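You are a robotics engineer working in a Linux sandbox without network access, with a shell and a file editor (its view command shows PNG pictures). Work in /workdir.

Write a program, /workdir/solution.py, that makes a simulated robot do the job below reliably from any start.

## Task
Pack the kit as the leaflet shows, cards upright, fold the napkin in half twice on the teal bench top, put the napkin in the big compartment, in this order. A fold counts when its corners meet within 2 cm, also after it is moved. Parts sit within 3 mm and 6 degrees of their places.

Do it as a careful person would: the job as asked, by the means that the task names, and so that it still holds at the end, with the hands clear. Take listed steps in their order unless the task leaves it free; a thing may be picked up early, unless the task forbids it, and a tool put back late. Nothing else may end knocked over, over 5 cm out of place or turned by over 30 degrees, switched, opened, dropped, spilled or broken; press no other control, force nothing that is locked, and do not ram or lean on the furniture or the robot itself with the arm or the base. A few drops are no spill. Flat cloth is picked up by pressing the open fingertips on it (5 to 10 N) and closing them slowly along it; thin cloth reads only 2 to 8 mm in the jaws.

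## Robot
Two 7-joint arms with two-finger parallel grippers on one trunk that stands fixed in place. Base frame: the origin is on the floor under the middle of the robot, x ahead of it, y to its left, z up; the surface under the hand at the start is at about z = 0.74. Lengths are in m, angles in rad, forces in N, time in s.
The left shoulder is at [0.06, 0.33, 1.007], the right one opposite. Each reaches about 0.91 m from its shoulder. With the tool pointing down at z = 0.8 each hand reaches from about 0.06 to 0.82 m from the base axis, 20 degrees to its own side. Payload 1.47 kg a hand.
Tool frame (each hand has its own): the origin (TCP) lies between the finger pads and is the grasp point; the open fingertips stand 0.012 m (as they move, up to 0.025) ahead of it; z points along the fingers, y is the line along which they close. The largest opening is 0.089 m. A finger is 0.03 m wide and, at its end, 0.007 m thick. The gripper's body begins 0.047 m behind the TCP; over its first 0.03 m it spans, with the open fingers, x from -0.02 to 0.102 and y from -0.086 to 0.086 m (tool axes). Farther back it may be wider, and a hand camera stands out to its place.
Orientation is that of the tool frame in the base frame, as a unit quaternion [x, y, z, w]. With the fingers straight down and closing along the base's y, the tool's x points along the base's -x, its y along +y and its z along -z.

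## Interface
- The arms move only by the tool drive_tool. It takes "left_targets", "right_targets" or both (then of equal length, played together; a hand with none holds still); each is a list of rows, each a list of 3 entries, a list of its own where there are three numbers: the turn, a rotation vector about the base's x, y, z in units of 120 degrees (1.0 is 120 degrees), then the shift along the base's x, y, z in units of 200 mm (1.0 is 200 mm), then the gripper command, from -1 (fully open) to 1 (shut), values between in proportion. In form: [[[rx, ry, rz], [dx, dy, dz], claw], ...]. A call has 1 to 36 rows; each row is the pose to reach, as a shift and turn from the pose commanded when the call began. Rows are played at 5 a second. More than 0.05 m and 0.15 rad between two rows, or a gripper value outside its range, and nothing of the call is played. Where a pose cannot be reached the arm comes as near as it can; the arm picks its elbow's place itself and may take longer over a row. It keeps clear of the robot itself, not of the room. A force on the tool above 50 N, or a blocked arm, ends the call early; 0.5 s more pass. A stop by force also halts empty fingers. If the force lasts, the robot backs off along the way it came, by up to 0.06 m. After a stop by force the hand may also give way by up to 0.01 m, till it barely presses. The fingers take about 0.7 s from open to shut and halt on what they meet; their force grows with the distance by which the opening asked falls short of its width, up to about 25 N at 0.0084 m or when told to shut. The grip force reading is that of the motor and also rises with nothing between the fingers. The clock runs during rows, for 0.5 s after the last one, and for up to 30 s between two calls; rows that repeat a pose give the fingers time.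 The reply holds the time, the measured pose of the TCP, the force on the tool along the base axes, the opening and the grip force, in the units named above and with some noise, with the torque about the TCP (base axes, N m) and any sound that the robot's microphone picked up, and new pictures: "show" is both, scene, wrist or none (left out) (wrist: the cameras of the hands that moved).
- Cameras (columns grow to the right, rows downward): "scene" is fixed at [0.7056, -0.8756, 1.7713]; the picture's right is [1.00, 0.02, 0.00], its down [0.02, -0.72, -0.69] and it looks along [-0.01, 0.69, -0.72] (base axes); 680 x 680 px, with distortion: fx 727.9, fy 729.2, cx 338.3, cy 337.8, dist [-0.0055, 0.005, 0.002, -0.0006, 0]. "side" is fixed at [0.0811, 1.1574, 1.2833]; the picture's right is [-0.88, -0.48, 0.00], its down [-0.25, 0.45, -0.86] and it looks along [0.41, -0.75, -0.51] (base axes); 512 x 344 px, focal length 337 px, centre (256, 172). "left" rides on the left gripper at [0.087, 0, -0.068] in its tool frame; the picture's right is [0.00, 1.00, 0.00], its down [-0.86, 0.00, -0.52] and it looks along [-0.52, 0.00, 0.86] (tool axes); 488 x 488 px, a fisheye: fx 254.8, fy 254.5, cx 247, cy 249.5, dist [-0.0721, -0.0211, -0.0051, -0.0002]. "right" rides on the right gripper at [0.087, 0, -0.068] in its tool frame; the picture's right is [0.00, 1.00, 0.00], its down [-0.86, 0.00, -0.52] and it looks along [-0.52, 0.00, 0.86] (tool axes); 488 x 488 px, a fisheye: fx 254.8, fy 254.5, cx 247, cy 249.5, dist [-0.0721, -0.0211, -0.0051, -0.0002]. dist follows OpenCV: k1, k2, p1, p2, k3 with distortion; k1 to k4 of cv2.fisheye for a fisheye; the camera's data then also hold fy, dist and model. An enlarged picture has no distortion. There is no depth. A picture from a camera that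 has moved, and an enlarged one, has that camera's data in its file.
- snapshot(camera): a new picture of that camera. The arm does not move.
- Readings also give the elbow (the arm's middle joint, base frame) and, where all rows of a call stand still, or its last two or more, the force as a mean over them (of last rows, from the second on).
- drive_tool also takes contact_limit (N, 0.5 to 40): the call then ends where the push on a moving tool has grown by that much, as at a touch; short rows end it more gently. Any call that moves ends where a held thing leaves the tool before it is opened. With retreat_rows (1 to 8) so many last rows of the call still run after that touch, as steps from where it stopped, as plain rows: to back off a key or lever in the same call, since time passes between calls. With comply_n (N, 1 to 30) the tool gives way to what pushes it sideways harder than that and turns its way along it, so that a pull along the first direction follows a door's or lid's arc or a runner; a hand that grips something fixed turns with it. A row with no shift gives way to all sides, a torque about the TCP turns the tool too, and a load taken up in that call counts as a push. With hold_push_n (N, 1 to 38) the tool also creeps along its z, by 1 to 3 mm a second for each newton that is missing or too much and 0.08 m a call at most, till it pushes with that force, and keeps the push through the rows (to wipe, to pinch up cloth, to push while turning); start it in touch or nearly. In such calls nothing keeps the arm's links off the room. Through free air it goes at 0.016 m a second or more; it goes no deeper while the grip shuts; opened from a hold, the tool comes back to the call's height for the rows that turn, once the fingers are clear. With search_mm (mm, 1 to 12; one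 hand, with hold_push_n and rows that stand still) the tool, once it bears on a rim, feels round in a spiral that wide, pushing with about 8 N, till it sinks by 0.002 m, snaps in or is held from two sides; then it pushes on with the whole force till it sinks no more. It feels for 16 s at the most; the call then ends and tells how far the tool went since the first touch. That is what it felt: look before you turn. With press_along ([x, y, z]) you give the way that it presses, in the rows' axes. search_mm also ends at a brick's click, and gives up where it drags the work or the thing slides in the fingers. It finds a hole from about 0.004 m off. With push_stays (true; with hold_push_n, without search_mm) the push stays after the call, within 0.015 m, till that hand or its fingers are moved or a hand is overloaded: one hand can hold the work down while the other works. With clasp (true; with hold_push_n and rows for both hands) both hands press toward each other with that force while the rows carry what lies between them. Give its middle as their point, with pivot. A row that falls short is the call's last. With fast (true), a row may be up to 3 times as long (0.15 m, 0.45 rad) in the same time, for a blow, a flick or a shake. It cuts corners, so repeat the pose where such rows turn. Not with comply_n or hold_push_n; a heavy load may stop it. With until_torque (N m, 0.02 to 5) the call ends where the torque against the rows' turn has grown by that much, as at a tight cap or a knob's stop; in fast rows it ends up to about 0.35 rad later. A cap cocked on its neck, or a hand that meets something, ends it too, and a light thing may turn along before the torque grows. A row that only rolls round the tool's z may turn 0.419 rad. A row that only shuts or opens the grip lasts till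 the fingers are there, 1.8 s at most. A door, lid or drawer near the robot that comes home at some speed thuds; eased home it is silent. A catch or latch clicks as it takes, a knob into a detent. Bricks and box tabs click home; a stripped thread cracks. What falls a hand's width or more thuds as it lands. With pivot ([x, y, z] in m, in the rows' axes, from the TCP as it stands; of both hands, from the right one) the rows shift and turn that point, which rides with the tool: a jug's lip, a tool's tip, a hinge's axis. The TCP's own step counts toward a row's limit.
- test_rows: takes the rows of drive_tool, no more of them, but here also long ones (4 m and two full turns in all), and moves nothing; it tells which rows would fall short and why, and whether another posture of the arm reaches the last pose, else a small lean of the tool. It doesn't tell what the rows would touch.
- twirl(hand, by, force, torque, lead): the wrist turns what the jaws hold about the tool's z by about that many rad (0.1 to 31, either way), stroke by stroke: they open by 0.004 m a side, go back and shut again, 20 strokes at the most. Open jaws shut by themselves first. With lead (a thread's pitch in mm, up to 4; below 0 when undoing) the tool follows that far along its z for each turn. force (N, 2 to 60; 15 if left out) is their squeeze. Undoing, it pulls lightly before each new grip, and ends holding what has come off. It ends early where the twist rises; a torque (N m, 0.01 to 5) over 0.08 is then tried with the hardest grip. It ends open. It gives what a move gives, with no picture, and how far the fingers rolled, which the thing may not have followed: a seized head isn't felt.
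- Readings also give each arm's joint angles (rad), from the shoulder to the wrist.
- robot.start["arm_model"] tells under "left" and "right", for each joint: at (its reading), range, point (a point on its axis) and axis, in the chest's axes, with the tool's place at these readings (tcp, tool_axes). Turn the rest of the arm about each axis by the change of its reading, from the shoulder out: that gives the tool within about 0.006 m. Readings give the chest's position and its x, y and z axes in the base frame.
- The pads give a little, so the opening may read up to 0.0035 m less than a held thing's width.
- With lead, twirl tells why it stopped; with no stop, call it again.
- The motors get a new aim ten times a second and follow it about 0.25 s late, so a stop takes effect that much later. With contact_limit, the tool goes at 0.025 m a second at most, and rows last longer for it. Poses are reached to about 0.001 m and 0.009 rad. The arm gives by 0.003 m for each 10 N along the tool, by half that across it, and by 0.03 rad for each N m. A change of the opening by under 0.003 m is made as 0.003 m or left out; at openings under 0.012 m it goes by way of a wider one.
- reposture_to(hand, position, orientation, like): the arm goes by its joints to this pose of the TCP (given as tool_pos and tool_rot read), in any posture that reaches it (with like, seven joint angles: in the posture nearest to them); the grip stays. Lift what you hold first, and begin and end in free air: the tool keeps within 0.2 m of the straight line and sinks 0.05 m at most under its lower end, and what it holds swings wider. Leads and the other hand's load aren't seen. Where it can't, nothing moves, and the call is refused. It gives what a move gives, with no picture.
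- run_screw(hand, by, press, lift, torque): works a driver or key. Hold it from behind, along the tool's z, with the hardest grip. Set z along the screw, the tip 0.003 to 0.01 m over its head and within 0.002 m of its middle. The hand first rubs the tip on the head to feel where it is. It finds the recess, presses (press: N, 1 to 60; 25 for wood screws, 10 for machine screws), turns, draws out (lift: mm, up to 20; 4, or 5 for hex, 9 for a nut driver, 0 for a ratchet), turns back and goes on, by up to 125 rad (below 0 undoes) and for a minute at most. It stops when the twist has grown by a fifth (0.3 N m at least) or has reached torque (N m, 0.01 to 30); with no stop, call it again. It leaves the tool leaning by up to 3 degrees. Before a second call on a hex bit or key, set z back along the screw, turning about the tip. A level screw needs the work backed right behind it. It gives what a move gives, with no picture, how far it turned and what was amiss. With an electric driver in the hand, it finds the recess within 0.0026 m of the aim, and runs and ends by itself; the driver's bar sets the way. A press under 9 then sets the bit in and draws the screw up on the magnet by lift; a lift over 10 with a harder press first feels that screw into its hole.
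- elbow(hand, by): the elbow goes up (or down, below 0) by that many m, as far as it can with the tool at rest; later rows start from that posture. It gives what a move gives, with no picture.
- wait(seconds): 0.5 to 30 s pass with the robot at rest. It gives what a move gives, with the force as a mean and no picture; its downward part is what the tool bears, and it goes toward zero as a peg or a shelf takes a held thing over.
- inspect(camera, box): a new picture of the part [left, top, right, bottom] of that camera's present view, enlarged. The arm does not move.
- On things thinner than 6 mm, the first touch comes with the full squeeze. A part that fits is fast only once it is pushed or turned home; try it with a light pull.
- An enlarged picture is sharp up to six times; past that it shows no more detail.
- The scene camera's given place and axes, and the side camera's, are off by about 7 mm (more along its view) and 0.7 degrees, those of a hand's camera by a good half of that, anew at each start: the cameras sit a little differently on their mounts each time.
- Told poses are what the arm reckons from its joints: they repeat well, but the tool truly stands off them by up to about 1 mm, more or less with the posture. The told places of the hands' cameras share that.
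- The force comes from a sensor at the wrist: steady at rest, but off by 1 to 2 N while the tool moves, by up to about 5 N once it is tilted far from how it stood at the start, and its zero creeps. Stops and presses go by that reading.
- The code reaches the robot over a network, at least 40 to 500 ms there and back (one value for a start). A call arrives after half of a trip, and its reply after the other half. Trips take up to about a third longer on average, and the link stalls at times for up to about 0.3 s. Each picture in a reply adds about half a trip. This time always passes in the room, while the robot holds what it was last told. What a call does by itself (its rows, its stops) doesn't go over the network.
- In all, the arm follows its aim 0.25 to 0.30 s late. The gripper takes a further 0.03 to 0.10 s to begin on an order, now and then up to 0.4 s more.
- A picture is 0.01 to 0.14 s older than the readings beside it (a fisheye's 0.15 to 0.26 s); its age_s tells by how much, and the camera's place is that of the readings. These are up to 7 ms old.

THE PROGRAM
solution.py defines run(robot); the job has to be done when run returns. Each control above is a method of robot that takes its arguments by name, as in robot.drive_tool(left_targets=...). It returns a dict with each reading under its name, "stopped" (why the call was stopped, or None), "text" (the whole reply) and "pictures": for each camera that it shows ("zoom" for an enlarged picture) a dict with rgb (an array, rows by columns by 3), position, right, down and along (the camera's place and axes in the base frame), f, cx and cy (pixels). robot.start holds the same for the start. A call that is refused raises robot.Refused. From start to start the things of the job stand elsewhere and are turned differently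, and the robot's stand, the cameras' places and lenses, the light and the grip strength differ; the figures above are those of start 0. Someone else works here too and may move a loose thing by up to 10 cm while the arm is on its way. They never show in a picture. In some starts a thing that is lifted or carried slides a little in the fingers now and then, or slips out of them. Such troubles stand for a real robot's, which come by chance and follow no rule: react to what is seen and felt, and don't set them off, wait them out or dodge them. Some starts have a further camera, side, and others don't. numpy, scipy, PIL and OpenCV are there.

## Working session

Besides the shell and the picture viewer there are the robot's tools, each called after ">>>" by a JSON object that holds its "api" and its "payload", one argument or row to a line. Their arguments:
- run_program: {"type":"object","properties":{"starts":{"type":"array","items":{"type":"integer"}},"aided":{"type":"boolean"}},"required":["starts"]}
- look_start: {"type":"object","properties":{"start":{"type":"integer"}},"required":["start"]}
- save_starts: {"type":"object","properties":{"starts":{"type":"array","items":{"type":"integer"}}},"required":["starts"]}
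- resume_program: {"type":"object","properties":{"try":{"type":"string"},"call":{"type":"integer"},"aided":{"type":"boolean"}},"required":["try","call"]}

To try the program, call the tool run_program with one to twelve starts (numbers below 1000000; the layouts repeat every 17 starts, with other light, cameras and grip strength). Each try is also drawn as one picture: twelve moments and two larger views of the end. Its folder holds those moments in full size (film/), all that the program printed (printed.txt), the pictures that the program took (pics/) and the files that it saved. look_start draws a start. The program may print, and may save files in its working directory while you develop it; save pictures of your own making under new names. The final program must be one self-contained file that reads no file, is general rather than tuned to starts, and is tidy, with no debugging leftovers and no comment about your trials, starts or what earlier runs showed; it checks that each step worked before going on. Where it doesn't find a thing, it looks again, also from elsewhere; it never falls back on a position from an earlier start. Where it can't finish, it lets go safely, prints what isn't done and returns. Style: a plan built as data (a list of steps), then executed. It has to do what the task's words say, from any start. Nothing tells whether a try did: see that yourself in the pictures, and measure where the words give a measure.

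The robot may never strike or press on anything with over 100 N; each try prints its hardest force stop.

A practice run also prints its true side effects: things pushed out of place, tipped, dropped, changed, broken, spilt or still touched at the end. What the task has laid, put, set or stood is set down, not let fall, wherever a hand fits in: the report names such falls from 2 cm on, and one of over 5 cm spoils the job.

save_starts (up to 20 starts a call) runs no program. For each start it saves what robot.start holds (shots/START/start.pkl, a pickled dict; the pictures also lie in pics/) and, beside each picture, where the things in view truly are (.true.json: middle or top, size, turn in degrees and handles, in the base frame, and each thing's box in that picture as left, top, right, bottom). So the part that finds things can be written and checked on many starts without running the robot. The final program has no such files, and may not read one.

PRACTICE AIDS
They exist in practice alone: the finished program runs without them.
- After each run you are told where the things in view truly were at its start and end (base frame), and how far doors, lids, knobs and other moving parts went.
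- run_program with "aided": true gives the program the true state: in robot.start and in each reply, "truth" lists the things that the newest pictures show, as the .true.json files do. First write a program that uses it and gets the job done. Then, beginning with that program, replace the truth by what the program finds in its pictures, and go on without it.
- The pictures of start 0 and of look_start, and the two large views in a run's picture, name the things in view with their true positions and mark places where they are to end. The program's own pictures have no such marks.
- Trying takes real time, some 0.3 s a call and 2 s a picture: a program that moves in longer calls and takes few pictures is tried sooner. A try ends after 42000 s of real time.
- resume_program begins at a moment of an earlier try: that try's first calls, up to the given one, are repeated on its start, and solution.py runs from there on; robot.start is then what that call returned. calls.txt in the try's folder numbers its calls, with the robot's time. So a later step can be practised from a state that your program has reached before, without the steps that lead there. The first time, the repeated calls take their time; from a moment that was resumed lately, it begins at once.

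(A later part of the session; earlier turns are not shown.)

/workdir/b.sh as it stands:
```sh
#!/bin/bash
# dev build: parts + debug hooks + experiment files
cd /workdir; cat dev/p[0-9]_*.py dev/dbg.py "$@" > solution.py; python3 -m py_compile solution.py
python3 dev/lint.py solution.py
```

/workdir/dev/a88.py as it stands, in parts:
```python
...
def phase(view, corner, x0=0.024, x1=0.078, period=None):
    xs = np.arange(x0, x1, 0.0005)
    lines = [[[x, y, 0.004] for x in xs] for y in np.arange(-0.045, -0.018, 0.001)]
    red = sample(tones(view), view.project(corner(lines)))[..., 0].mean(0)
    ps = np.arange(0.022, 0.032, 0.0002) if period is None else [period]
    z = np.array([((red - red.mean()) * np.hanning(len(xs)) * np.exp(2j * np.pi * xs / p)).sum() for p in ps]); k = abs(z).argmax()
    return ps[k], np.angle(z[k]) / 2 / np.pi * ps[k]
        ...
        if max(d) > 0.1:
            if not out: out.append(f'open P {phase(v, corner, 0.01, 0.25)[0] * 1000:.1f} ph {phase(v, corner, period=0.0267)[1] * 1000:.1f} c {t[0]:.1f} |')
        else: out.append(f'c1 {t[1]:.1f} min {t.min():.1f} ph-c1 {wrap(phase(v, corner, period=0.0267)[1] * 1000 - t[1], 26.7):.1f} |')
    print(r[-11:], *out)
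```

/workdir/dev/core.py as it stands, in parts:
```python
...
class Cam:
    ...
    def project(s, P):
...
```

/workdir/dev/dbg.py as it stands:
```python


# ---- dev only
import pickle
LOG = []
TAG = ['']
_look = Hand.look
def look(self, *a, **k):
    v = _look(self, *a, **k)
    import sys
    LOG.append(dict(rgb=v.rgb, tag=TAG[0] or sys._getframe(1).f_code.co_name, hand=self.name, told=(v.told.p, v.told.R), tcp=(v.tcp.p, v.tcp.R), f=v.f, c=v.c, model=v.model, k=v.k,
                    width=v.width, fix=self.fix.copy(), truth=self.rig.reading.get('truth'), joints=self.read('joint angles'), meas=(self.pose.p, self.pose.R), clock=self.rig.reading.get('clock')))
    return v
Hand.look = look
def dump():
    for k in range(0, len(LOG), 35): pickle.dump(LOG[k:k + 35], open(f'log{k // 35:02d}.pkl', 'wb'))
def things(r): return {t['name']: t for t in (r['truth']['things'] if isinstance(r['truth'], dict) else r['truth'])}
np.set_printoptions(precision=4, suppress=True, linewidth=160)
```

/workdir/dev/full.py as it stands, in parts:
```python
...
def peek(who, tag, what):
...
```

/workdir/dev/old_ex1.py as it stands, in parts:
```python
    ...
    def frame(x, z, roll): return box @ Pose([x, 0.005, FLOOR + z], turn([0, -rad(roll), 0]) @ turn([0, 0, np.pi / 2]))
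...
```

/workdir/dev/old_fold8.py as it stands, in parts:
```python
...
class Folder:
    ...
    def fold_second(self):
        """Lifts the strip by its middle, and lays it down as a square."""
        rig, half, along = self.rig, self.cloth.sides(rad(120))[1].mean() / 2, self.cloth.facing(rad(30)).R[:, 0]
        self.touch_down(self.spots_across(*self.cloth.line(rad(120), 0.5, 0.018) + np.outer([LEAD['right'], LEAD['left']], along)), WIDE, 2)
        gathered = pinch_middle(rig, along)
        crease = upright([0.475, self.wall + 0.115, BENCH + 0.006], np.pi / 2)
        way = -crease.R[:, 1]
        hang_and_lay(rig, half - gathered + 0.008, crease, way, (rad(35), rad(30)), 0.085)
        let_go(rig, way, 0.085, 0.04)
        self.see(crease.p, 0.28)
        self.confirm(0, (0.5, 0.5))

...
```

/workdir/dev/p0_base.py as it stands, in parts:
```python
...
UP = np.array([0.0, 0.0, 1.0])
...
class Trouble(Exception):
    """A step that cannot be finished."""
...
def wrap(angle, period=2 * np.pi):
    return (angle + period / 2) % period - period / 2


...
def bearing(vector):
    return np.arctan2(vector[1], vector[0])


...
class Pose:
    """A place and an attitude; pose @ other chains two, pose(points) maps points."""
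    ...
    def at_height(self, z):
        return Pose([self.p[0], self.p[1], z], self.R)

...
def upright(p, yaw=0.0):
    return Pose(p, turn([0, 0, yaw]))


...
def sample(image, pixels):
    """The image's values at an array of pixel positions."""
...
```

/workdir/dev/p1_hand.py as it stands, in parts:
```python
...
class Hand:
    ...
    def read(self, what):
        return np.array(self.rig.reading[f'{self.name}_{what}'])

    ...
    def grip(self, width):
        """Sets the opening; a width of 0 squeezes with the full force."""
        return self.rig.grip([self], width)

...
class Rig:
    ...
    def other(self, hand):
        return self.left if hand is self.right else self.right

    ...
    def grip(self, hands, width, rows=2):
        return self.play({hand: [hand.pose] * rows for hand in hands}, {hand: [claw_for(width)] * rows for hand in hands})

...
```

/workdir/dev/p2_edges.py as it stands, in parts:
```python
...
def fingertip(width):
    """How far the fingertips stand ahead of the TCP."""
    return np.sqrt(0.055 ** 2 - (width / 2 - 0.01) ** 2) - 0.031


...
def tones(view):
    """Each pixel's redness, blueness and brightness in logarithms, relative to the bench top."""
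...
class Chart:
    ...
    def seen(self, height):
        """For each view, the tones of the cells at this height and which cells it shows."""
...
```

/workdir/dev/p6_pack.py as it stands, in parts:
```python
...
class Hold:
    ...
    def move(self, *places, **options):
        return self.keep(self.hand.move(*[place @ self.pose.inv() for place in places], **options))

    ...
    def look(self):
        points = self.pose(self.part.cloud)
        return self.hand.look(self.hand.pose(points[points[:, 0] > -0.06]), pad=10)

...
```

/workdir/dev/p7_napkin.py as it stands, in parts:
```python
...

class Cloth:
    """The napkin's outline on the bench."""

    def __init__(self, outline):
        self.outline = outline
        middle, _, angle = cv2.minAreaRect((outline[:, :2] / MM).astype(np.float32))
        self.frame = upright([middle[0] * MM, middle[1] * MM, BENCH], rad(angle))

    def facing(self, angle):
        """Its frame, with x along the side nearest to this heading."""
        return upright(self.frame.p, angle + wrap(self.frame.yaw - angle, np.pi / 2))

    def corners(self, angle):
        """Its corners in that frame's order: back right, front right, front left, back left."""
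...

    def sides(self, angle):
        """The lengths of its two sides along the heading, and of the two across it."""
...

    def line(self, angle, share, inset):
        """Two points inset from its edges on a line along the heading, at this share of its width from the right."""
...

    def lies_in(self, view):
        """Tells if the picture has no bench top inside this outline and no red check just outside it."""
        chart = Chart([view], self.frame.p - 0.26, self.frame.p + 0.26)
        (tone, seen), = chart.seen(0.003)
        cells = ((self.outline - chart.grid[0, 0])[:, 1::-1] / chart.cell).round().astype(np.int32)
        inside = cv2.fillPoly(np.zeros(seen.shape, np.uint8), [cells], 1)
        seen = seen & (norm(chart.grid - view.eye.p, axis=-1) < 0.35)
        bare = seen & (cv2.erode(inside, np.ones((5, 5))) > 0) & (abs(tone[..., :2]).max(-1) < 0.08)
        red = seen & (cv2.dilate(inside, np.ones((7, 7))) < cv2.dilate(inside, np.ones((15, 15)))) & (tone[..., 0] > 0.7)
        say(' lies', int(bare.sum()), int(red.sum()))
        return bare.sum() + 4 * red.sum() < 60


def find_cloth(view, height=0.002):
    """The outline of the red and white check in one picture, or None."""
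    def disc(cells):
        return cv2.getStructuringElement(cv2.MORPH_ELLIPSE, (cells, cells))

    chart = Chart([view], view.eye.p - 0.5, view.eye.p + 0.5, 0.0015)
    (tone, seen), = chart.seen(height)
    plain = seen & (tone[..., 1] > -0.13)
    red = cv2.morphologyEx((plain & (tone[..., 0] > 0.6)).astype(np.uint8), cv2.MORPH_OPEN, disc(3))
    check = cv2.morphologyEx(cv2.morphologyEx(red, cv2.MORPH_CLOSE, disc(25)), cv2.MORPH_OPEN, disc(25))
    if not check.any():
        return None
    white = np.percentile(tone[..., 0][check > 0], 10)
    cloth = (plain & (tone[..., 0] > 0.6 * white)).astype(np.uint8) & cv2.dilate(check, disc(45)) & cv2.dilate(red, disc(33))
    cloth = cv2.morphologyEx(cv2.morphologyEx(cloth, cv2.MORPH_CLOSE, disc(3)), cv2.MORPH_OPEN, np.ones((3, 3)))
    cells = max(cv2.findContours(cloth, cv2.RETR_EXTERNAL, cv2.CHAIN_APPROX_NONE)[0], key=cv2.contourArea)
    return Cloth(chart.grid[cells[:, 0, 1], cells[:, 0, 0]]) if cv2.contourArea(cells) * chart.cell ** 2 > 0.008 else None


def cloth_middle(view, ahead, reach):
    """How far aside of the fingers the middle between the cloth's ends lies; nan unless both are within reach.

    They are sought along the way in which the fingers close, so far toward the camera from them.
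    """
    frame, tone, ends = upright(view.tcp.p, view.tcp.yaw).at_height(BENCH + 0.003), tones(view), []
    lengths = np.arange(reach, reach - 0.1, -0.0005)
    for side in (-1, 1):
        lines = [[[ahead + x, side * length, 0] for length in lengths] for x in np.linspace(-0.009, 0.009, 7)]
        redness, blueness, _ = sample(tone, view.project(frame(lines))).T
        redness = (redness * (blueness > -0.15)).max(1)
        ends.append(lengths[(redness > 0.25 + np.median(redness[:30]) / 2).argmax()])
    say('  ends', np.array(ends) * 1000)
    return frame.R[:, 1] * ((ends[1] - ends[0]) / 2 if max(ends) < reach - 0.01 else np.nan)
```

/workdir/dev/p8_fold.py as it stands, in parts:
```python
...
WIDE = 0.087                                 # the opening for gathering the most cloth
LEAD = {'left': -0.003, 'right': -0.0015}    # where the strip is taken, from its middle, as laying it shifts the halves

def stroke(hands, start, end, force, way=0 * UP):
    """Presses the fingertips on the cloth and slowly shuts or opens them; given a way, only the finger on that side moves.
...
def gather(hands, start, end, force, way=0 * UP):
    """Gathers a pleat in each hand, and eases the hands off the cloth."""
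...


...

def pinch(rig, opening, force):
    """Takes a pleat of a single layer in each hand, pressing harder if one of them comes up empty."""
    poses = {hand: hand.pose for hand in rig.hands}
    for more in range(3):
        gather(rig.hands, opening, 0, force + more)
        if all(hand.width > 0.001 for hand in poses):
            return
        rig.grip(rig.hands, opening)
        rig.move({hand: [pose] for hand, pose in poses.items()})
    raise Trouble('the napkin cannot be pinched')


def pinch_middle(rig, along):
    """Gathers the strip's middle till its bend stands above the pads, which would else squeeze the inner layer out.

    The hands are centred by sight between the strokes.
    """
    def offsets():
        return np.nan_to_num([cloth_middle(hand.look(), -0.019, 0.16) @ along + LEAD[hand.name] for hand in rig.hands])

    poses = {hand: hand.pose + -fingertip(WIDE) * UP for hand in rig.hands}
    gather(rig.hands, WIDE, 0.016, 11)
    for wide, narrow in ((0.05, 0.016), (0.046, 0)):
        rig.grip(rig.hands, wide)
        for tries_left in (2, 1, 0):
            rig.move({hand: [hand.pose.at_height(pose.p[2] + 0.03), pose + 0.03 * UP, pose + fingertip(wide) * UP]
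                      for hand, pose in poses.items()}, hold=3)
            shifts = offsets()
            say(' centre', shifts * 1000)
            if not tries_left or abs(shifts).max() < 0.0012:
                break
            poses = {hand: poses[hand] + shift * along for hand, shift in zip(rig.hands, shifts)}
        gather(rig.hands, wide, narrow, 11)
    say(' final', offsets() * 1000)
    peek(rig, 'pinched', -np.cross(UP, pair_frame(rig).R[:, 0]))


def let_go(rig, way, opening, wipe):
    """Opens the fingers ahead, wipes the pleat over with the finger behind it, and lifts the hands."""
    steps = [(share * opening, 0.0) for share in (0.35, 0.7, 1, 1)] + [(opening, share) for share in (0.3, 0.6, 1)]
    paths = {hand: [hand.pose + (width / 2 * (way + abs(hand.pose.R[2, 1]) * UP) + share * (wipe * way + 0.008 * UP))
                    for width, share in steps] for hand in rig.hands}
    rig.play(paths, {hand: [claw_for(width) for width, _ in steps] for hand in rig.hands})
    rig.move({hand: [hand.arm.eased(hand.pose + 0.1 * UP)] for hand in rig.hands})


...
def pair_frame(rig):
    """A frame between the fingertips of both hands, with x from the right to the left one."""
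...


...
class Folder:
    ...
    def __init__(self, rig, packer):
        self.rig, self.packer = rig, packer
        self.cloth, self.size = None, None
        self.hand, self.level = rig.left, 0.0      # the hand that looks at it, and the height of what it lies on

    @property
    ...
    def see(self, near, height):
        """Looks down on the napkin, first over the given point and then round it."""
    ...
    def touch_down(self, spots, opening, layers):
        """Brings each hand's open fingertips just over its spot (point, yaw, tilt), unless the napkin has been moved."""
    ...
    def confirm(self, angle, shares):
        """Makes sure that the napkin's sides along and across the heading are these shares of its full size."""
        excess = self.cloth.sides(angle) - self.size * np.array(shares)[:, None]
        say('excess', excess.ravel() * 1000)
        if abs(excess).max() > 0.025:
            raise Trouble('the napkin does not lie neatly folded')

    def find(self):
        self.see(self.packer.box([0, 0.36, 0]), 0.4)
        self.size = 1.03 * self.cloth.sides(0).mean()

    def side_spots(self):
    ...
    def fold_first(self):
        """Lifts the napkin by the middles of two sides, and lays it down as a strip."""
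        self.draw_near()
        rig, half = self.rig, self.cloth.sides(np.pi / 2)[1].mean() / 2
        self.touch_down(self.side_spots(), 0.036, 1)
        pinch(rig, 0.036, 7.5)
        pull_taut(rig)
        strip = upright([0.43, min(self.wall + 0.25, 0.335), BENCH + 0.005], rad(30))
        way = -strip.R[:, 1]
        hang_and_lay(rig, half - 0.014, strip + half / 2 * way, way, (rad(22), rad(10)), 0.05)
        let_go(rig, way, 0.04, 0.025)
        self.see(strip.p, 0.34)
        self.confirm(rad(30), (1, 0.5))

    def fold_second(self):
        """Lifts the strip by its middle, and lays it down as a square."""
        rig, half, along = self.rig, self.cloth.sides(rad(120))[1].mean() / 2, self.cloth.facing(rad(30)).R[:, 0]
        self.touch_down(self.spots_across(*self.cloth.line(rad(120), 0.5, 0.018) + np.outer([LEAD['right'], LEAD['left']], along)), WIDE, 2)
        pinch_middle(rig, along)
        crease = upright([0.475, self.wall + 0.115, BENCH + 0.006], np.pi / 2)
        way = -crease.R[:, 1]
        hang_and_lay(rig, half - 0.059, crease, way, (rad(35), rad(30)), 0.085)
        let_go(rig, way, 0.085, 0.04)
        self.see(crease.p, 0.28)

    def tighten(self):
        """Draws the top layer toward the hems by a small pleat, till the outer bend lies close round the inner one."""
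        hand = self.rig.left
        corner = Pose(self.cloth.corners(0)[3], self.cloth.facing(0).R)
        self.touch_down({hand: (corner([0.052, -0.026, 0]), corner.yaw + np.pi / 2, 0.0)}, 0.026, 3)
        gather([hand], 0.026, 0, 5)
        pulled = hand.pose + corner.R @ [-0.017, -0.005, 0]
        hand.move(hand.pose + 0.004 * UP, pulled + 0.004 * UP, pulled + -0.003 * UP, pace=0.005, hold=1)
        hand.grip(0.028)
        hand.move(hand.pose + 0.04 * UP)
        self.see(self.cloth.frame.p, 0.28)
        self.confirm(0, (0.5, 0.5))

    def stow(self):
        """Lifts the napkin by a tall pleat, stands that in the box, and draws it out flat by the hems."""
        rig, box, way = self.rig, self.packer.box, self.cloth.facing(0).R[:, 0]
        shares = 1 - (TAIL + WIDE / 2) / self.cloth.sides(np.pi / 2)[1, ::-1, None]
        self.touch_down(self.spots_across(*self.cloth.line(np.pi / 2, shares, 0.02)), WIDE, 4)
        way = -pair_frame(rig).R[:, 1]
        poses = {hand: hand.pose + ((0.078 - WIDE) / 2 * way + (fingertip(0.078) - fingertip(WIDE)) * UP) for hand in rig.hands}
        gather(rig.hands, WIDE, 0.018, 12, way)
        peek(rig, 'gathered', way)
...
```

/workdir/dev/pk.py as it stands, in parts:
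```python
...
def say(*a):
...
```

```bash
cd /workdir && python3 - <<'E'
s=open('dev/p8_fold.py').read()
def rep(a,b,n=1):
    global s
    assert s.count(a)>=1, a
    s=s.replace(a,b) if n==0 else s.replace(a,b,n)
rep("LEAD = {'left': -0.003, 'right': -0.0015}    #","LEAD = {'left': -0.0043, 'right': -0.0014}   #")
a=s.index("def pinch(rig"); b=s.index("def let_go")
s=s[:a]+'''def pinch(hands, opening, force):
    """Takes a pleat of a single layer in each hand, pressing harder if one of them comes up empty."""
    rig, poses = hands[0].rig, {hand: [hand.pose] for hand in hands}
    for more in (0, 1.5, 3):
        gather(hands, opening, 0, force + more)
        if all(hand.width > 0.001 for hand in hands):
            return True
        rig.grip(hands, opening)
        rig.move(poses)
    return False


def pinch_middle(rig, along):
    """Gathers the strip's middle till its bend stands above the pads, which would else squeeze the inner layer out.

    The hands are centred by sight between the strokes. The last stroke is made only if the corners would else miss
    each other. Gives the length gathered from each half.
    """
    def offsets():
        return np.nan_to_num([cloth_middle(hand.look()) @ along + LEAD[hand.name] for hand in rig.hands])

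    poses, gathered = {hand: hand.pose + -fingertip(WIDE) * UP for hand in rig.hands}, (WIDE - 0.016) / 2
    gather(rig.hands, WIDE, 0.016, 11)
    for before, wide, narrow in ((0.016, 0.05, 0.016), (0.016, 0.044, 0), (0.006, 0.03, 0)):
        rig.grip(rig.hands, wide)
        for tries_left in (2, 1, 0):
            rig.move({hand: [hand.pose.at_height(pose.p[2] + 0.03), pose + 0.03 * UP, pose + fingertip(wide) * UP]
                      for hand, pose in poses.items()}, hold=3)
            shifts = offsets()
            say(' centre', shifts * 1000)
            if not tries_left or abs(shifts).max() < 0.0012:
                break
            poses = {hand: poses[hand] + shift * along for hand, shift in zip(rig.hands, shifts)}
        gather(rig.hands, wide, narrow, 11)
        gathered += (wide - before) / 2
        say(' final', offsets() * 1000) if not narrow else None
        if not narrow and abs(offsets() @ [2.7, -1.1] + 0.0035) < 0.011:
            break
    peek(rig, 'pinched', -np.cross(UP, pair_frame(rig).R[:, 0]))
    return gathered


'''+s[b:]
rep("        pinch(rig, 0.036, 7.5)\n","        if not pinch(rig.hands, 0.036, 7.5):\n            raise Trouble('the napkin cannot be pinched')\n")
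rep("        pinch_middle(rig, along)","        gathered = pinch_middle(rig, along)")
rep("half - 0.059","half - gathered + 0.008")
a=s.index("    def tighten"); b=s.index("    def stow")
s=s[:a]+'''    def tighten(self):
        """Draws the top layer out to the other hems by a small pleat, if its check shows that it falls short of them."""
        hand, short = self.rig.left, (self.cloth.first_stripe(0, 0.8) - self.border + 0.003) % CHECK - 0.003
        say('short', short * 1000)
        if short > 0.008:
            corner = Pose(self.cloth.corners(0)[3], self.cloth.facing(0).R)
            self.touch_down({hand: (corner([0.04 + short, -0.026, 0]), corner.yaw + np.pi / 2, 0.0)}, 0.03, 3)
            if pinch([hand], 0.03, 6):
                pulled = hand.pose + min(short - 0.004, 0.014) * corner.R @ [-1, -0.4, 0]
                hand.move(hand.pose + 0.004 * UP, pulled + 0.004 * UP, pulled + -0.004 * UP, pace=0.005)
                stroke([hand], 0, 0.03, 2.5)
            hand.move(hand.pose + 0.04 * UP)
            self.see(self.cloth.frame.p, 0.28)
        self.confirm(0, (0.5, 0.5))

'''+s[b:]
rep("        self.cloth, self.size = None, None\n","        self.cloth, self.size = None, None\n        self.border = None                         # how far the first stripe is from the hem that will end on top\n")
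rep("        self.size = 1.03 * self.cloth.sides(0).mean()\n","        self.size, self.border = 1.03 * self.cloth.sides(0).mean(), self.cloth.first_stripe(np.pi / 2, 0.5)\n")
rep("abs(excess).max() > 0.025","abs(excess).max() > 0.04")
open('dev/p8_fold.py','w').write(s)
s=open('dev/p7_napkin.py').read()
rep('''class Cloth:
    """The napkin's outline on the bench."""

    def __init__(self, outline):
        self.outline = outline
''','''CHECK = 0.023                                # from one red stripe to the next


class Cloth:
    """The napkin's outline on the bench, and the picture that shows it."""

    def __init__(self, outline, view):
        self.outline, self.view = outline, view
''')
rep("    def lies_in(self",'''    def first_stripe(self, angle, share):
        """How far from the back end of that line the top layer's check has a red stripe, give or take whole checks."""
        back, front = self.line(angle, share, 0)
        x, y = np.meshgrid(np.arange(40, 120) * CHECK / 40, np.linspace(-CHECK, CHECK, 21) / 2)
        points = upright(back, bearing(front - back))(np.stack([x, y, np.full_like(x, 0.003)], -1))
        redness = sample(tones(self.view), self.view.project(points))[..., 0]
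        return np.angle((redness * np.exp(2j * np.pi * x / CHECK)).sum()) * CHECK / (2 * np.pi)

    def lies_in(self''')
rep("cells[:, 0, 0]]) if","cells[:, 0, 0]], view) if")
rep('''def cloth_middle(view, ahead, reach):
    """How far aside of the fingers the middle between the cloth's ends lies; nan unless both are within reach.

    They are sought along the way in which the fingers close, so far toward the camera from them.
    """
''','''def cloth_middle(view):
    """How far aside of the fingers the middle between the strip's ends lies; nan unless both are seen."""
''')
rep("np.arange(reach, reach - 0.1, -0.0005)","np.arange(0.16, 0.06, -0.0005)")
rep("[[[ahead + x, side * length, 0] for length in lengths] for x in np.linspace(-0.009, 0.009, 7)]","[[[x, side * length, 0] for length in lengths] for x in np.linspace(-0.028, -0.01, 7)]")
rep("max(ends) < reach - 0.01","max(ends) < 0.15")
open('dev/p7_napkin.py','w').write(s)
E
python3 - <<'E'
s=open('/workdir/dev/a88.py').read()
s=s.replace("""out.append(f'open P {phase(v, corner, 0.01, 0.25)[0] * 1000:.1f} ph {phase(v, corner, period=0.0267)[1] * 1000:.1f} c {t[0]:.1f} |')""","border = cl.first_stripe(np.pi / 2, 0.5); out.append(f'{border * 1000:.1f} |')")
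s=s.replace("""min {t.min():.1f} ph-c1 {wrap(phase(v, corner, period=0.0267)[1] * 1000 - t[1], 26.7):.1f} |""","est {((cl.first_stripe(0, 0.8) - border + 0.003) % CHECK - 0.003) * 1000:.1f} |")
open('/workdir/dev/a88.py','w').write(s)
E
python3 dev/a88.py | cut -d'|' -f1,2 | paste - - -
```

```text
083_start50 9.2 | c1 14.6 est 14.7 	083_start55 10.0 | c1 14.2 est 14.5 	083_start66 8.8 | c1 1.9 est 4.1 
083_start67 10.1 | c1 3.2 est 4.2 	083_start68 9.3 | c1 18.5 est 17.7 	083_start69 9.6 | c1 11.7 est 12.5 
083_start70 9.4 | c1 7.0 est 8.7 	083_start71 9.3 | c1 11.8 est 12.1 	083_start73 9.4 | c1 10.6 est 10.3 
083_start74 9.3 | c1 8.5 est 10.7 	085_start50 9.2 | c1 15.2 est 14.1 	085_start55 10.2 | c1 13.8 est 13.0 
085_start67 9.7 | c1 17.8 est 15.3 	085_start68 9.6 | c1 23.6 est 18.6 	085_start69 9.7 | c1 13.5 est 13.8 
085_start73 9.1 | c1 17.4 est 14.7 	085_start74 9.1 | c1 13.7 est 12.4 	088_start50 9.3 | c1 13.6 est 12.6 
088_start73 9.2 | c1 1.8 est 3.9 	088_start75 9.3 | c1 12.6 est 12.1 	088_start76 9.9 | c1 7.5 est 8.8 
088_start77 9.7 | c1 9.7 est 10.1 	088_start78 8.9 | c1 13.4 est 12.8 	088_start79 9.6 | c1 16.0 est 12.4 
088_start80 9.6 | c1 14.3 est 14.2 		
```

```bash
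cd /workdir && cat dev/p4_parts.py dev/p5_plan.py
```

```text
# ---------------------------------------------------------------- the parts

class Part:
    """A part of the kit. Its frame starts under its foot, and seat is that frame's place in the box.

    The patches (height, colour, size) tell how it looks from above. The fingers reach down to one of
    the heights in depths, each with its cost. It sinks by socket into its seat, the last of that by
    drop on its own where the fingers cannot follow.
    """

    def __init__(self, name, seat, socket, depths, patches, drop=0.0):
        self.name, self.seat, self.socket, self.patches = name, seat, socket, patches
        self.depths, self.drop = depths, drop
        self.pose, self.packed = None, False

    def grips(self):
        """The ways to hold it: (the tool's pose in its frame, the width held, how awkward that is)."""
        for depth, shallow in self.depths.items():
            for yaw, width, awkward in self.holds(depth):
                for tilt in rad(np.arange(0, 56, 5)):
                    corner = np.array([0.023 * np.sin(tilt) - 0.015 * np.cos(tilt), 0, -0.023 * np.cos(tilt) - 0.015 * np.sin(tilt)])
                    pose = upright(depth * UP, yaw) @ tool([-max(corner[0], 0), 0, -corner[2]], 0, tilt)
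                    yield pose, width, awkward + shallow + ((tilt - rad(22)) / rad(20)) ** 2


class Round(Part):
    """A container, given by its profile (r, z in mm) and the heights at which its colour changes."""

    rest, turns, sole = 0.0, rad(np.arange(0, 360, 10)), np.zeros((1, 3))

    def __init__(self, name, hole, profile, bands, depths, patches, drop=0.0):
        super().__init__(name, Pose([*HOLES[hole][:2], FLOOR]), TRAY - FLOOR, depths, patches, drop)
        self.r, self.z = np.array(profile, float).T * MM
        self.bands, self.height = np.array(bands) * MM, self.z[-1]
        levels = np.union1d(self.z, np.arange(0.01, self.height, 0.01))
        self.cloud = np.vstack([ring(z * UP, self.radius(z), count=16)[:, :3] for z in levels])

    def radius(self, z):
        return np.interp(z, self.z, self.r, -1, -1)

    def holds(self, depth):
        return [(0.0, 2 * self.radius(np.linspace(depth, self.height, 40)).max(), 0)]

    def outline(self, eye, sunk=0.0):
        """The rings and flank lines that stand out from this place."""
        levels = np.concatenate([self.z, self.bands])
        slopes = np.diff(self.r) / np.diff(self.z)
        below, above = (np.array([1e3, *slopes, -1e3])[np.searchsorted(self.z, levels + step)] for step in (-1e-6, 1e-6))
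        rows = []
        for k, z in enumerate(levels):
            circle = ring(z * UP, self.radius(z), count=40)
            sight = eye.p - circle[:, :3]
            low, high = ((sight * circle[:, 6:9]).sum(1) > slope * sight[:, 2] for slope in (below[k], above[k]))
            rows.append(circle[low | high if k >= len(self.z) else (low != high) & (below[k] > above[k])])
        for k, slope in enumerate(slopes):
            share = (self.r[k] + slope * (eye.p[2] - self.z[k])) / (norm(eye.p[:2]) + 1e-9)
            for side in (-1, 1) if abs(share) < 0.9 else ():
                out = heading(bearing(eye.p) + side * np.arccos(share))
                rows.append(edge(*[self.r[j] * out + self.z[j] * UP for j in (k, k + 1)], out, step=0.0025))
        rows = np.vstack(rows)
        rays = rows[:, None, :3] + unit(eye.p - rows[:, None, :3]) * np.arange(0.002, 0.11, 0.003)[:, None]
        return rows[(norm(rays[..., :2], axis=-1) > self.radius(rays[..., 2]) - 0.0003).all(1) & (rows[:, 2] >= sunk)]


class Flat(Part):
    """A card or board that stands in a rack, with its x along its length."""

    rest, turns = 0.004, (0.0, np.pi)

    def __init__(self, name, place, size, mouth, depths, patches):
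        super().__init__(name, upright(place, np.pi / 2), mouth - place[2], depths, patches)
        self.length, self.thickness, self.height = np.array(size) * MM
        self.sole = np.array([[-0.5, 0, 0], [0.5, 0, 0]]) * self.length
        self.cloud = np.array([[x, y * self.thickness / 2, z] for y in (-1, 1)
                               for x in np.linspace(-0.5, 0.5, size[0] // 6) * self.length
                               for z in np.linspace(0, self.height, 5)])

    def holds(self, depth):
        by_faces = [(yaw, self.thickness, 0) for yaw in (0, np.pi)]
        return by_faces + [(yaw, self.length, 1) for yaw in (-np.pi / 2, np.pi / 2) if self.length < 0.07]

    def outline(self, eye, sunk=0.0):
        """The edges between the faces that are seen from this place and those that are not."""
        half = np.array([self.length, self.thickness, self.height - sunk]) / 2
        middle, rows = (sunk + half[2]) * UP, []
        for axes in (np.roll(np.eye(3), k, 0) for k in range(3)):
            for one, other in (axes[1:] * [[a], [b]] for a in (-1, 1) for b in (-1, 1)):
                centre = middle + half * (one + other)
                if ((eye.p - centre) @ one > 0) != ((eye.p - centre) @ other > 0):
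                    reach = half * axes[0] - 0.0005 * axes[0]
                    rows.append(edge(centre - reach, centre + reach, unit(one + other), step=np.clip(norm(reach) / 15, 0.0003, 0.004)))
        return np.vstack(rows)


def kit():
    """The parts in the leaflet's order."""
    def jar(name, hole, colour):
        return Round(name, hole, [(15, 0), (15, 48), (13, 53), (14.4, 54.5), (14.4, 65), (13.6, 66)], [29, 39.6],
                     {0.033: 0, 0.042: 1}, [(0.065, colour, [0.029])])

    return [
        Flat('divider', (GUIDE_LINE, 0, FLOOR), (218, 6, 46), RIM, {0.02: 0},
             [(height, FOREST, [0.218, 0.008]) for height in (0.03, 0.046)]),
        Round('garlic bulb', 0, [(15, 0), (18, 5.5), (19.3, 9), (19.5, 19.5), (17, 27.5), (10, 36), (4, 42), (3, 52)], [],
              {0.011: 0, 0.016: 4}, [(0.022, IVORY, [0.037])], drop=0.0105),
        Round('salt pot', 1, [(20, 0), (20, 56.5), (19, 58)], [25, 41.8, 50], {0.026: 0, 0.034: 1}, [(0.057, WHITE, [0.04])]),
        Round('vinegar bottle', 2, [(18, 0), (18, 66), (14, 77), (8.2, 85), (7.7, 96), (9, 97), (9, 107)], [29, 55],
              {0.088: 0}, [(0.105, GOLD, [0.018]), (0.072, AMBER, [0.034])]),
        Round('tamper', 3, [(16.5, 0), (16.5, 31.5), (9, 42), (8.4, 69), (11, 83), (6, 90)], [],
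              {0.062: 0}, [(0.084, WOOD, [0.021]), (0.025, WOOD, [0.033])]),
        jar('dill jar', 4, GREEN), jar('mustard jar', 5, YELLOW), jar('chilli jar', 6, RED), jar('peppercorn jar', 7, BLACK),
        Flat('gift card', (SLOT_LINE, SLOTS[0][0], 0.004), (90, 3, 58), RACK, {0.035: 0},
             [(height, PAPER, [0.09, 0.006]) for height in (0.03, 0.055)]),
        Flat('price ticket', (SLOT_LINE, SLOTS[1][0], 0.004), (48, 4, 50), RACK, {0.0345: 0},
             [(0.015, WALNUT, [0.06, 0.032]), (0.048, BLACK, [0.048, 0.006])])]


def locate(part, views, pose, reaches, others=(), sunk=None, lean=0.0):
    """Lays the outline of a standing part onto the pictures; gives its pose and the share that was met."""
    sunk = sunk or (RACK - part.rest if part.rest else 0.0)
    terms = []
    for view in views:
        nearer = [other.pose(other.cloud) for other in others if norm(other.pose.p - view.eye.p) < norm(pose.p - view.eye.p)]
        terms.append((view, cover(view, nearer, gripper_mask(view)), lambda eye: part.outline(eye, sunk),
                      lambda x, view=view: pose.nudged(x).inv() @ view.eye))
    x, met, count = fit(terms, np.array([0.01, 0.01, 0, lean, 0, 0.1 if part.rest else 0]) + 1e-6, reaches)
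    return pose.nudged(x), met * (count > 12)


def locate_near(part, views, pose, reaches, others=(), lean=0.0):
    """The same, tried again from starts that are turned and shifted."""
    best = locate(part, views, pose, reaches, others, lean=lean)
    for step in np.array([[0, 0, 0.1], [0, 0.004, 0], [0.005, 0, 0]])[0 if part.rest else 1:]:
        middle = best[0]
        for k in (-1, 1, -2, 2, -3, 3):
            if best[1] < (0.98 if part.rest else 0.8):
                found = locate(part, views, middle.nudged(flat(k * step)), reaches, others, lean=lean)
                best = found if found[1] > best[1] + 0.02 else best
    return best


def spot_parts(parts, views, box):
    """Finds the parts on the bench: by their colours first, then by their outlines. Gives those not found."""
    chart = Chart(views, (0.2, box.p[1] - 0.56), (1.02, box.p[1] + 0.12))
    x, y, _ = np.moveaxis(box.inv()(chart.grid), -1, 0)
    beside = (abs(x) > 0.19) | (abs(y) > 0.13)
    guesses = []
    for part in parts:
        for pose, colour in chart.guesses(part.patches, 3, beside):
            if colour > 0.1:
                pose, met = locate(part, views, pose + part.rest * UP, (0.005, 0.003, 0.002))
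                guesses.append((colour + met, met, part, pose))
    missing, taken = list(parts), []
    for score, met, part, pose in sorted(guesses, key=lambda guess: -guess[0]):
        if part in missing and met > 0.35 and all(norm(pose.p - other) > 0.025 for other in taken):
            part.pose = locate_near(part, views, pose, (0.004, 0.003, 0.002))[0]
            missing.remove(part)
            taken.append(pose.p)
    spot_parts.guesses = guesses
    return missing


# ---------------------------------------------------------------- choosing a grasp

def box_cloud():
    """Points on the box's walls and guide posts."""
    lines = []
    for x0, x1, y, z in ((-0.166, 0.18, 0.118, RIM), (-0.1578, 0.1722, 0.11, RIM), (-0.1578, 0.1722, 0.11, 0.028)):
        loop = np.array([[x0, -y, z], [x1, -y, z], [x1, y, z], [x0, y, z]])
        lines += [edge(a, b, UP)[:, :3] for a, b in zip(loop, np.roll(loop, 1, 0))]
    return np.vstack(lines + [corners([0.047, -0.1045, RIM], [0.064, 0.1045, RIM])])


BOX_CLOUD = box_cloud()


class Room:
    """What a hand has to keep clear of: the bench, the box and points on the things about."""

    def __init__(self, box, points):
        self.box, self.points = box, points

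    def near(self, pose):
        return Room(self.box, self.points[norm(self.points - pose.p, axis=1) < 0.22])

    def ground(self, points):
        """The height of the bench, the box's floor or its tray under each point."""
        x, y, _ = np.moveaxis(self.box.inv()(points), -1, 0)
        return BENCH + ((abs(x - 0.007) < 0.17) & (abs(y) < 0.115)) * np.where(x > GUIDE_LINE + 0.003, TRAY, FLOOR)

    def gaps(self, pose, width, opening):
        """How far a hand is from the things and from the ground, while its fingers move between two widths."""
        inner, outer, tip = width / 2, opening / 2, max(fingertip(width), fingertip(opening))
        low, high = np.array([[[-0.015, inner, tip - 0.04], [0.015, outer + 0.007, tip]],
                              [[-0.009, inner, tip - 0.05], [0.009, outer + 0.015, tip - 0.01]],
                              [[-0.018, inner, -0.06], [0.018, outer + 0.04, tip - 0.037]],
                              [[-0.02, 0, -0.077], [0.102, 0.05, -0.047]],
                              [[-0.045, 0, -0.3], [0.11, 0.075, -0.077]]]).transpose(1, 0, 2)
        local = pose.inv()(self.points)[:, None]
        local[..., 1] = abs(local[..., 1])
        hull = pose(np.where(corners([0, 0, 0], [1, 1, 1])[:, None], high, low * [1, 0, 1] - high * [0, 1, 0]).reshape(-1, 3))
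        return (norm(np.maximum(0, np.maximum(low - local, local - high)), axis=-1).min(initial=1.0),
                (hull[:, 2] - self.ground(hull)).min())


class Stance:
    """One way for a hand to stand at a part, with its cost."""

    def __init__(self, hand, pose, grip, width, play, room):
        self.hand, self.pose, self.tool, self.width = hand, pose, pose @ grip, width
        self.opening = max(width + 2 * play, 0.013)
        self.cost = np.inf
        swing, spare = hand.arm.swing(self.tool), hand.arm.spare(self.tool + 0.06 * UP)
        if abs(swing) < rad(115) and spare > 0.008:
            gap, above = room.gaps(self.tool, width, self.opening)
            if gap > 0.4 * play and above > 0:
                self.cost = (swing / rad(50)) ** 2 + 8 * max(0, 1 - gap / (2 * play)) ** 2 + 4 * max(0, 1 - spare / 0.03) ** 2

    @cached_property
    def strain(self):
        """The further cost of a posture with the wrist nearly straight, or folded close to the trunk."""
        joints = self.hand.arm.posture(self.tool)
        if joints is None or self.tool([0, 0, -0.25])[0] < 0.2:
            return np.inf
        return 30 * max(0, 0.3 - joints[5]) + 8 * max(0, joints[3] - 2.3)


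def choose(hands, part, goal, room):
    """The best pair of stances, with one grip, to take the part where it is and to set it at the goal."""
    def stances(hand, pose, grip, width, play):
        near = room.near(pose)
        every = [Stance(hand, pose @ upright(0 * UP, yaw), grip, width, play, near) for yaw in part.turns]
        return sorted((stance for stance in every if stance.cost < np.inf), key=lambda stance: stance.cost)[:8]

    options = []
    for hand in hands:
        for grip, width, awkward in part.grips():
            takes = stances(hand, part.pose, grip, width, 0.004)
            sets = stances(hand, goal, grip, width, 0.0018) if takes else []
            options += [(awkward + take.cost + put.cost + (hand.side > 0), take, put) for take in takes for put in sets]
    best, least = None, np.inf
    for cost, take, put in sorted(options, key=lambda option: option[0]):
        if cost < least and cost + take.strain < least and cost + take.strain + put.strain < least:
            best, least = (take, put), cost + take.strain + put.strain
    choose.cost = least
    return best
```

```bash
cd /workdir && cat dev/p6_pack.py; cat dev/fast.py
```

```text
# ---------------------------------------------------------------- packing

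class Hold:
    """A part in the fingers, with its pose in the tool frame.

    Later changes are measured against how it looked when it was gripped, so that errors of its model drop out.
    A card between the pads shows only its edge, so it is felt rather than looked at.
    """

    def __init__(self, hand, part):
        self.hand, self.part, self.width, self.pose = hand, part, hand.width, hand.pose.inv() @ part.pose
        self.edge_on = self.width < 0.01
        if self.edge_on:
            square = turn(np.cross(self.pose.R[:, 1], [0, np.sign(self.pose.R[1, 1]), 0]))
            self.pose = Pose(self.pose.p * [1, 0, 1], square @ self.pose.R)
        else:
            view = self.look()
            self.pose = view.tcp.inv() @ locate(part, [view], part.pose, (0.002, 0.001, 0.0007), lean=0.01 * bool(part.rest))[0]
            self.seen, self.clear = self.match(view, self.pose, (0.001, 0.0005, 0.003), (0.001, 0.0007))

    @property
    def place(self):
        return self.hand.pose @ self.pose

    def keep(self, stopped):
        """Passes on why a move stopped, unless the part is gone."""
        if 'left the tool' in (stopped or '') or self.hand.width < 0.5 * self.width:
            raise Slipped(f'the {self.part.name} slipped out of the fingers')
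        return stopped

    def move(self, *places, **options):
        return self.keep(self.hand.move(*[place @ self.pose.inv() for place in places], **options))

    def sink(self, level, limit):
        """Lowers the part's foot toward a height till it meets so much force; gives the height it is at."""
        self.move(self.place.at_height(level), pace=0.006, contact_limit=limit)
        return self.place.p[2]

    def look(self):
        points = self.pose(self.part.cloud)
        return self.hand.look(self.hand.pose(points[points[:, 0] > -0.06]), pad=10)

    def match(self, view, start, freedom, reaches):
        """Fits the outline, free by so much to sink, to shift level and to turn between the pads."""
        def moved(x):
            return Pose(x[0] * down + x[1] * np.cross([0, 1, 0], down) + [0, x[2], 0], turn([x[3], x[4], x[5]])) @ start

        def outline(eye):
            rows = self.part.outline(eye)
            return rows[rows[:, 2] > RACK] if self.part.rest else rows

        down, eye = -view.tcp.R[2], view.tcp.inv() @ view.eye
        spread = [*freedom[:2], 0.0005, 0.001, freedom[2], 0.001]
        x, met, count = fit([(view, gripper_mask(view), outline, lambda x: moved(x).inv() @ eye)], spread, reaches)
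        return moved(x), met * (count > 12)

    def check(self, view=None):
        """Looks whether the part has slid or turned in the fingers; tells if it was made out."""
        view = view or self.look()
        down = -view.tcp.R[2]
        tries = [self.match(view, self.seen + drop * down, (0.01, 0.0001, 0.001), (0.002, 0.001, 0.0007))
                 for drop in (0, 0.004, 0.008, 0.013)]
        seen, met = max(tries, key=lambda found: found[1])
        self.how = 'sunk', round(met, 2)
        if met < self.clear - 0.12:
            tries = [self.match(view, Pose(drop * down, turn([0, pitch, 0])) @ self.seen, (0.01, 0.01, 0.2), (0.004, 0.002, 0.001, 0.0007))
                     for drop in (0, 0.006, 0.012) for pitch in (0, -0.08, 0.08, -0.16, 0.16)]
            seen, met = max([(seen, met + 0.1)] + tries, key=lambda found: found[1])
            self.how += ('free', round(max(t[1] for t in tries), 2))
        if met > 0.4:
            self.pose, self.seen = seen @ self.seen.inv() @ self.pose, seen
        return met > 0.4


class Packer:
    """Keeps track of the box and the parts, and sets the parts into their seats."""

    def __init__(self, rig):
        self.rig, self.box = rig, None
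        self.parts = {part.name: part for part in kit()}

    def others(self, part=None):
        return [other for other in self.parts.values() if other is not part and other.pose]

    def room(self, part):
        return Room(self.box, np.vstack([self.box(BOX_CLOUD)] + [other.pose(other.cloud) for other in self.others(part)]))

    def place_box(self, box):
        self.box = box
        for part in self.parts.values():
            if part.packed:
                part.pose = box @ part.seat

    def seek_box(self, hand):
        for x, y in ((0.58, 0.1 * hand.side), (0.6, -0.1 * hand.side), (0.45, 0), (0.7, 0.2 * hand.side)):
            hand.go(viewpoint([x, y, BENCH], -0.3 * hand.side, rad(20), 0.45), hold=2)
            box = find_box(hand.look())
            if box:
                return self.place_box(box)
        raise Trouble('the box is not to be seen')

    def calibrate(self, name):
        """Works out how the hand's camera really sits, from views of the box and of the fingers."""
        hand = getattr(self.rig, name)
        self.rig.other(hand).park()
        for _ in range(3):
            self.seek_box(hand)
            views, azimuth = [], hand.arm.azimuth(self.box.p)
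            for yaw, tilt, distance, x in ((0, 31, 0.36, -0.04), (-45, 15, 0.3, -0.05), (45, 15, 0.3, -0.05),
                                           (0, 45, 0.3, 0.08), (0, 20, 0.22, -0.02)):
                hand.move(viewpoint(self.box([x, 0, 0.02]), azimuth + rad(yaw), rad(tilt), distance), hold=2)
                views.append(hand.look(self.box(BOX_CLOUD)))
            hand.grip(0.06)
            fingers = hand.look(hand.pose(corners([-0.015, -0.04, -0.01], [0.015, 0.04, 0.025])))
            hand.grip(OPEN)
            fix, box, met = solve_mount(views, fingers, self.box)
            say(name, 'cal', fix * 1000, met)
            if met > 0.5:
                hand.fix = fix
                return self.place_box(box)
        raise Trouble(f'the {name} camera cannot be calibrated')

    def survey(self):
        """Looks over the bench beside the box till every part still to be packed is found."""
        hand, views = self.rig.right, []
        self.rig.left.park()
        hand.grip(OPEN)
        for spots in SURVEYS:
            for x, y, yaw, tilt in spots:
                hand.go(hand.arm.eased(overhead([x, self.box.p[1] + y, BENCH], rad(yaw), 0.33, rad(tilt))), hold=3)
                views.append(hand.look())
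            missing = spot_parts([part for part in self.parts.values() if not part.packed], views, self.box)
            say('survey', [part.name for part in missing])
            if not missing:
                return
        raise Trouble('not found: ' + ', '.join(part.name for part in missing))

    def approach(self, part, take):
        """Takes the hand over the part and looks at it closely; tells if it stands as expected."""
        hand, expected = take.hand, part.pose
        self.rig.other(hand).park()
        hand.grip(take.opening + 0.03)
        stations, views = [take.tool + 0.06 * UP], []
        if take.width < 0.01:
            aside = part.pose.R[:, 1] * np.sign(part.pose.R[:, 1] @ (hand.arm.shoulder - part.pose.p))
            stations.insert(0, hand.arm.eased((take.tool + 0.12 * aside).at_height(CRUISE)))
        for station in stations:
            stopped = hand.go(station, hold=3)
            views.append(hand.look(part.pose(part.cloud), pad=14))
        pose, met = locate_near(part, views, part.pose, (0.004, 0.003, 0.002, 0.001, 0.0007), self.others(part), 0.01 * bool(part.rest))
        say(' pre', stopped, (expected.inv() @ pose).p * 1000, np.degrees(wrap(pose.yaw - expected.yaw)), met)
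        if met < 0.5:
            self.survey()
            return False
        part.pose = pose
        return expected.gap(pose)[0] < 0.005 and expected.gap(pose)[1] < 0.1

    def take(self, part, take, grip):
        """Grips the part; gives the hold, or None."""
        hand = take.hand
        hand.grip(take.opening)
        stopped = hand.move(grip + 0.03 * UP, grip, pace=0.02, contact_limit=4)
        if not stopped:
            hand.grip(0)
            if abs(hand.width - take.width) < 0.003:
                hold = Hold(hand, part)
                say(' grip', hand.width - take.width, ((hand.pose @ hold.pose).p - part.pose.p) * 1000, hold.edge_on or hold.clear)
                if hold.edge_on or hold.clear > 0.4:
                    return hold
        say(' NO GRIP', stopped, hand.width)
        hand.grip(take.opening)
        hand.move(hand.pose + 0.06 * UP, pace=0.02)
        return None

    def carry(self, hold, goal):
        """Takes the part over its goal, just high enough to pass over what stands in between."""
        hand, start, points = hold.hand, hold.place, self.room(hold.part).points
        way = (goal.p - start.p)[:2]
        shares = np.clip((points[:, :2] - start.p[:2]) @ way / (way @ way + 1e-9), 0, 1)
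        aside = norm(points[:, :2] - start.p[:2] - shares[:, None] * way, axis=1) - norm(hold.part.cloud[:, :2], axis=1).max()
        foot = max(BENCH + 0.06, points[aside < 0.03, 2].max(initial=0) + 0.02, points[aside < 0.15, 2].max(initial=0) - 0.025)
        hold.move(start.at_height(max(start.p[2], min(foot, start.p[2] + 0.02))), pace=0.012)
        stations = hand.route(goal @ hold.pose.inv(), foot + hand.pose.p[2] - hold.place.p[2])
        hold.keep(hand.travel(stations, 0.035))
        hold.keep(hand.move(stations[-1], hold=1))

    def sight_box(self, hold, seat):
        """Takes the box's pose anew as this hand sees it over the seat, and follows the box if it has been moved."""
        for _ in range(3):
            view = hold.hand.look(self.box(seat(corners([-0.1, -0.1, 0.016], [0.1, 0.1, 0.016]))))
            lumps = [other.pose(other.cloud) for other in self.others(hold.part)] + [hold.place(hold.part.cloud)]
            hidden = cv2.dilate(cover(view, lumps, gripper_mask(view)), np.ones((5, 5)))
            x, met, count = fit([(view, hidden, box_outline, lambda x: self.box.nudged(x).inv() @ view.eye)],
                                [0.003, 0.003, 0.001, 0.0005, 0.0005, 0.02], (0.005, 0.003, 0.002, 0.001, 0.0007))
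            say(' box', x * 1000, met, count)
            if met > 0.5 and count > 12:
                self.place_box(self.box.nudged(flat(x[[0, 1, 5]])))
                return
            hold.keep(hold.hand.move(hold.hand.arm.eased(hold.hand.pose + 0.15 * UP), hold=2))
            self.place_box(find_box(hold.hand.look(), self.box) or self.box)
            self.carry(hold, self.box @ seat)
        raise Trouble('the box is not to be made out')

    def tamp(self, hold, seat):
        """Presses a card's edge on the box's near wall, which sets it level in the fingers and tells how low it hangs."""
        wall = self.box @ Pose([-0.1617, seat.p[1], RIM], seat.R)
        self.carry(hold, wall)
        level = hold.sink(wall.p[2] - 0.004, 12)
        say(' tamp', (level - wall.p[2]) * 1000)
        hold.pose = hold.hand.pose.inv() @ hold.place.at_height(wall.p[2])
        self.carry(hold, self.box @ seat)

    def lower(self, hold, goal):
        """Lowers the part into its seat, circling under a light push if it meets the edge; tells if it went in."""
        hand, part, floor = hold.hand, hold.part, goal.p[2]
        mouth, target = part.socket - part.drop, floor - 0.004 * (not part.drop)
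        for k in range(4):
            stopped = hold.move(goal + (mouth + 0.012 - 0.0015 * k) * UP, pace=0.015, hold=1, contact_limit=4)
            if stopped or abs((goal.inv() @ hold.place)(part.sole) - part.sole)[:, :2].max() < 0.0005:
                break
        heights = [hold.sink(target, 2) - floor]
        for radius in (0.0012, 0.0012, 0.0018, 0.0024):
            if heights[-1] > 0.55 * mouth:
                middle = (goal @ hold.pose.inv()).at_height(hand.pose.p[2])
                circle = [middle + radius * heading(goal.yaw + k * np.pi / 4) for k in range(2, 11)]
                hold.keep(hand.play(circle + [middle], hold_push_n=2 if mouth > 0.02 else 3, press_along=[0, 0, -1]))
                heights.append(hold.place.p[2] - floor)
        if 0.001 < heights[-1] < mouth - 0.002:
            heights.append(hold.sink(target, 7) - floor)
        say(' lower', k, np.array(heights) * 1000, (goal.inv() @ hold.place).p[:2] * 1000)
        if heights[-1] < 0.0045 or heights[0] - heights[-1] > max(mouth - 0.003, 0.008):
            if hold.edge_on or not part.rest or hold.check() and norm((goal.inv() @ hold.place).p[:2]) < 0.004:
                return True
        hold.move(hold.place.at_height(floor + mouth + 0.025), pace=0.01)
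        return False

    def insert(self, hold, seat):
        for attempt in range(5):
            before = hold.pose
            if not hold.edge_on:
                ok = hold.check()
                say(' held', ok, (hold.pose.p - before.p) @ hold.hand.pose.R.T * 1000, turn_of(hold.pose.R @ before.R.T) * 1000, hold.how[1:])
            elif attempt:
                self.tamp(hold, seat)
            self.sight_box(hold, seat)
            probe(self, hold.part, hold.hand, hold.pose)
            if self.lower(hold, self.box @ seat):
                return
        raise Trouble(f'the {hold.part.name} does not go into its seat')

    def straighten(self, hand, part, top):
        """Nudges a card that leans in its slot upright, between fingers that do not quite grip it."""
        hand.grip(0.016)
        hand.move(top + -0.012 * UP, pace=0.01, hold=1)
        self.rig.grip([hand], part.thickness + 0.0025, rows=4)
        hand.grip(0.016)

    def sits(self, hand, part):
        """Tells if the part stands where it was set: a card by a touch on its top, a container by a look."""
        if part.rest:
            top = part.pose(part.height * UP)
            yaw = hand.arm.azimuth(top) + wrap(part.pose.yaw - hand.arm.azimuth(top), np.pi)
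            tap = hand.arm.eased(tips_at(top, yaw, 0.0, 0))
            hand.grip(0)
            hand.move(tap + 0.025 * UP)
            probe(self, part, None, None)
            touched = hand.move(tap + -0.007 * UP, pace=0.006, contact_limit=5)
            excess = hand.pose(corners([-0.015, 0, fingertip(0)], [0.015, 0, fingertip(0)]))[:, 2].min() - top[2]
            hand.move(tap + 0.008 * UP)
            if touched and part.socket < 0.02:
                self.straighten(hand, part, tap)
            hand.move(hand.pose + 0.04 * UP, pace=0.02)
            say(' tap', bool(touched), excess * 1000)
            probe(self, part, None, None)
            return bool(touched) and abs(excess) < 0.003
        view = hand.look(part.pose(part.cloud), pad=10)
        seen, met = locate(part, [view], part.pose, (0.003, 0.002, 0.001), self.others(part), part.socket)
        say(' sits', (part.pose.inv() @ seen).p * 1000, met)
        return met > 0.4 and seen.gap(part.pose)[0] < 0.004

    def plan(self, part):
        """The stances to take the part to its seat, or else to stand it in the big compartment for another grip."""
        for goal in [part.seat + part.drop * UP] + [Pose(BAY)] * (not part.rest):
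            pair = choose(self.rig.hands, part, self.box @ goal, self.room(part))
            if pair:
                return *pair, goal.p[0] != BAY[0]
        raise Trouble(f'no hand can take the {part.name} to its seat')

    def pack(self, name):
        part = self.parts[name]
        for _ in range(6):
            take, put, final = self.plan(part)
            hand, grip, seat = take.hand, take.pose.inv() @ take.tool, self.box.inv() @ put.pose
            say(name, hand.name, np.degrees(np.arccos(-take.tool.R[2, 2])), choose.cost, final)
            part.pose = take.pose
            hold = self.approach(part, take) and self.take(part, take, part.pose @ grip)
            if not hold:
                continue
            self.carry(hold, self.box @ seat)
            if final:
                self.insert(hold, seat)
            else:
                hold.sink(put.pose.p[2] - 0.004, 3)
            hand.grip(put.opening)
            hand.move(hand.pose + 0.06 * UP, pace=0.02, hold=1)
            part.pose, part.packed = self.box @ seat + -part.drop * final * UP, final
            if final:
                if not self.sits(hand, part):
                    print('NOT SITTING', name)
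                return
        raise Trouble(f'the {name} cannot be packed')


# Where the camera stands to look over the parts: x, y from the box, yaw and tilt in degrees.
SURVEYS = (((0.36, -0.27, 0, 10), (0.52, -0.36, 0, 17), (0.64, -0.2, 0, 23), (0.79, -0.3, 0, 31)),
           ((0.72, -0.42, -20, 25), (0.8, -0.14, 20, 33), (0.45, -0.15, 40, 12), (0.33, -0.42, -30, 8)))
SHOTS = ()
```

```bash
cd /workdir && ./b.sh dev/pk.py dev/full.py dev/fast.py; nproc
```

```text
2
```

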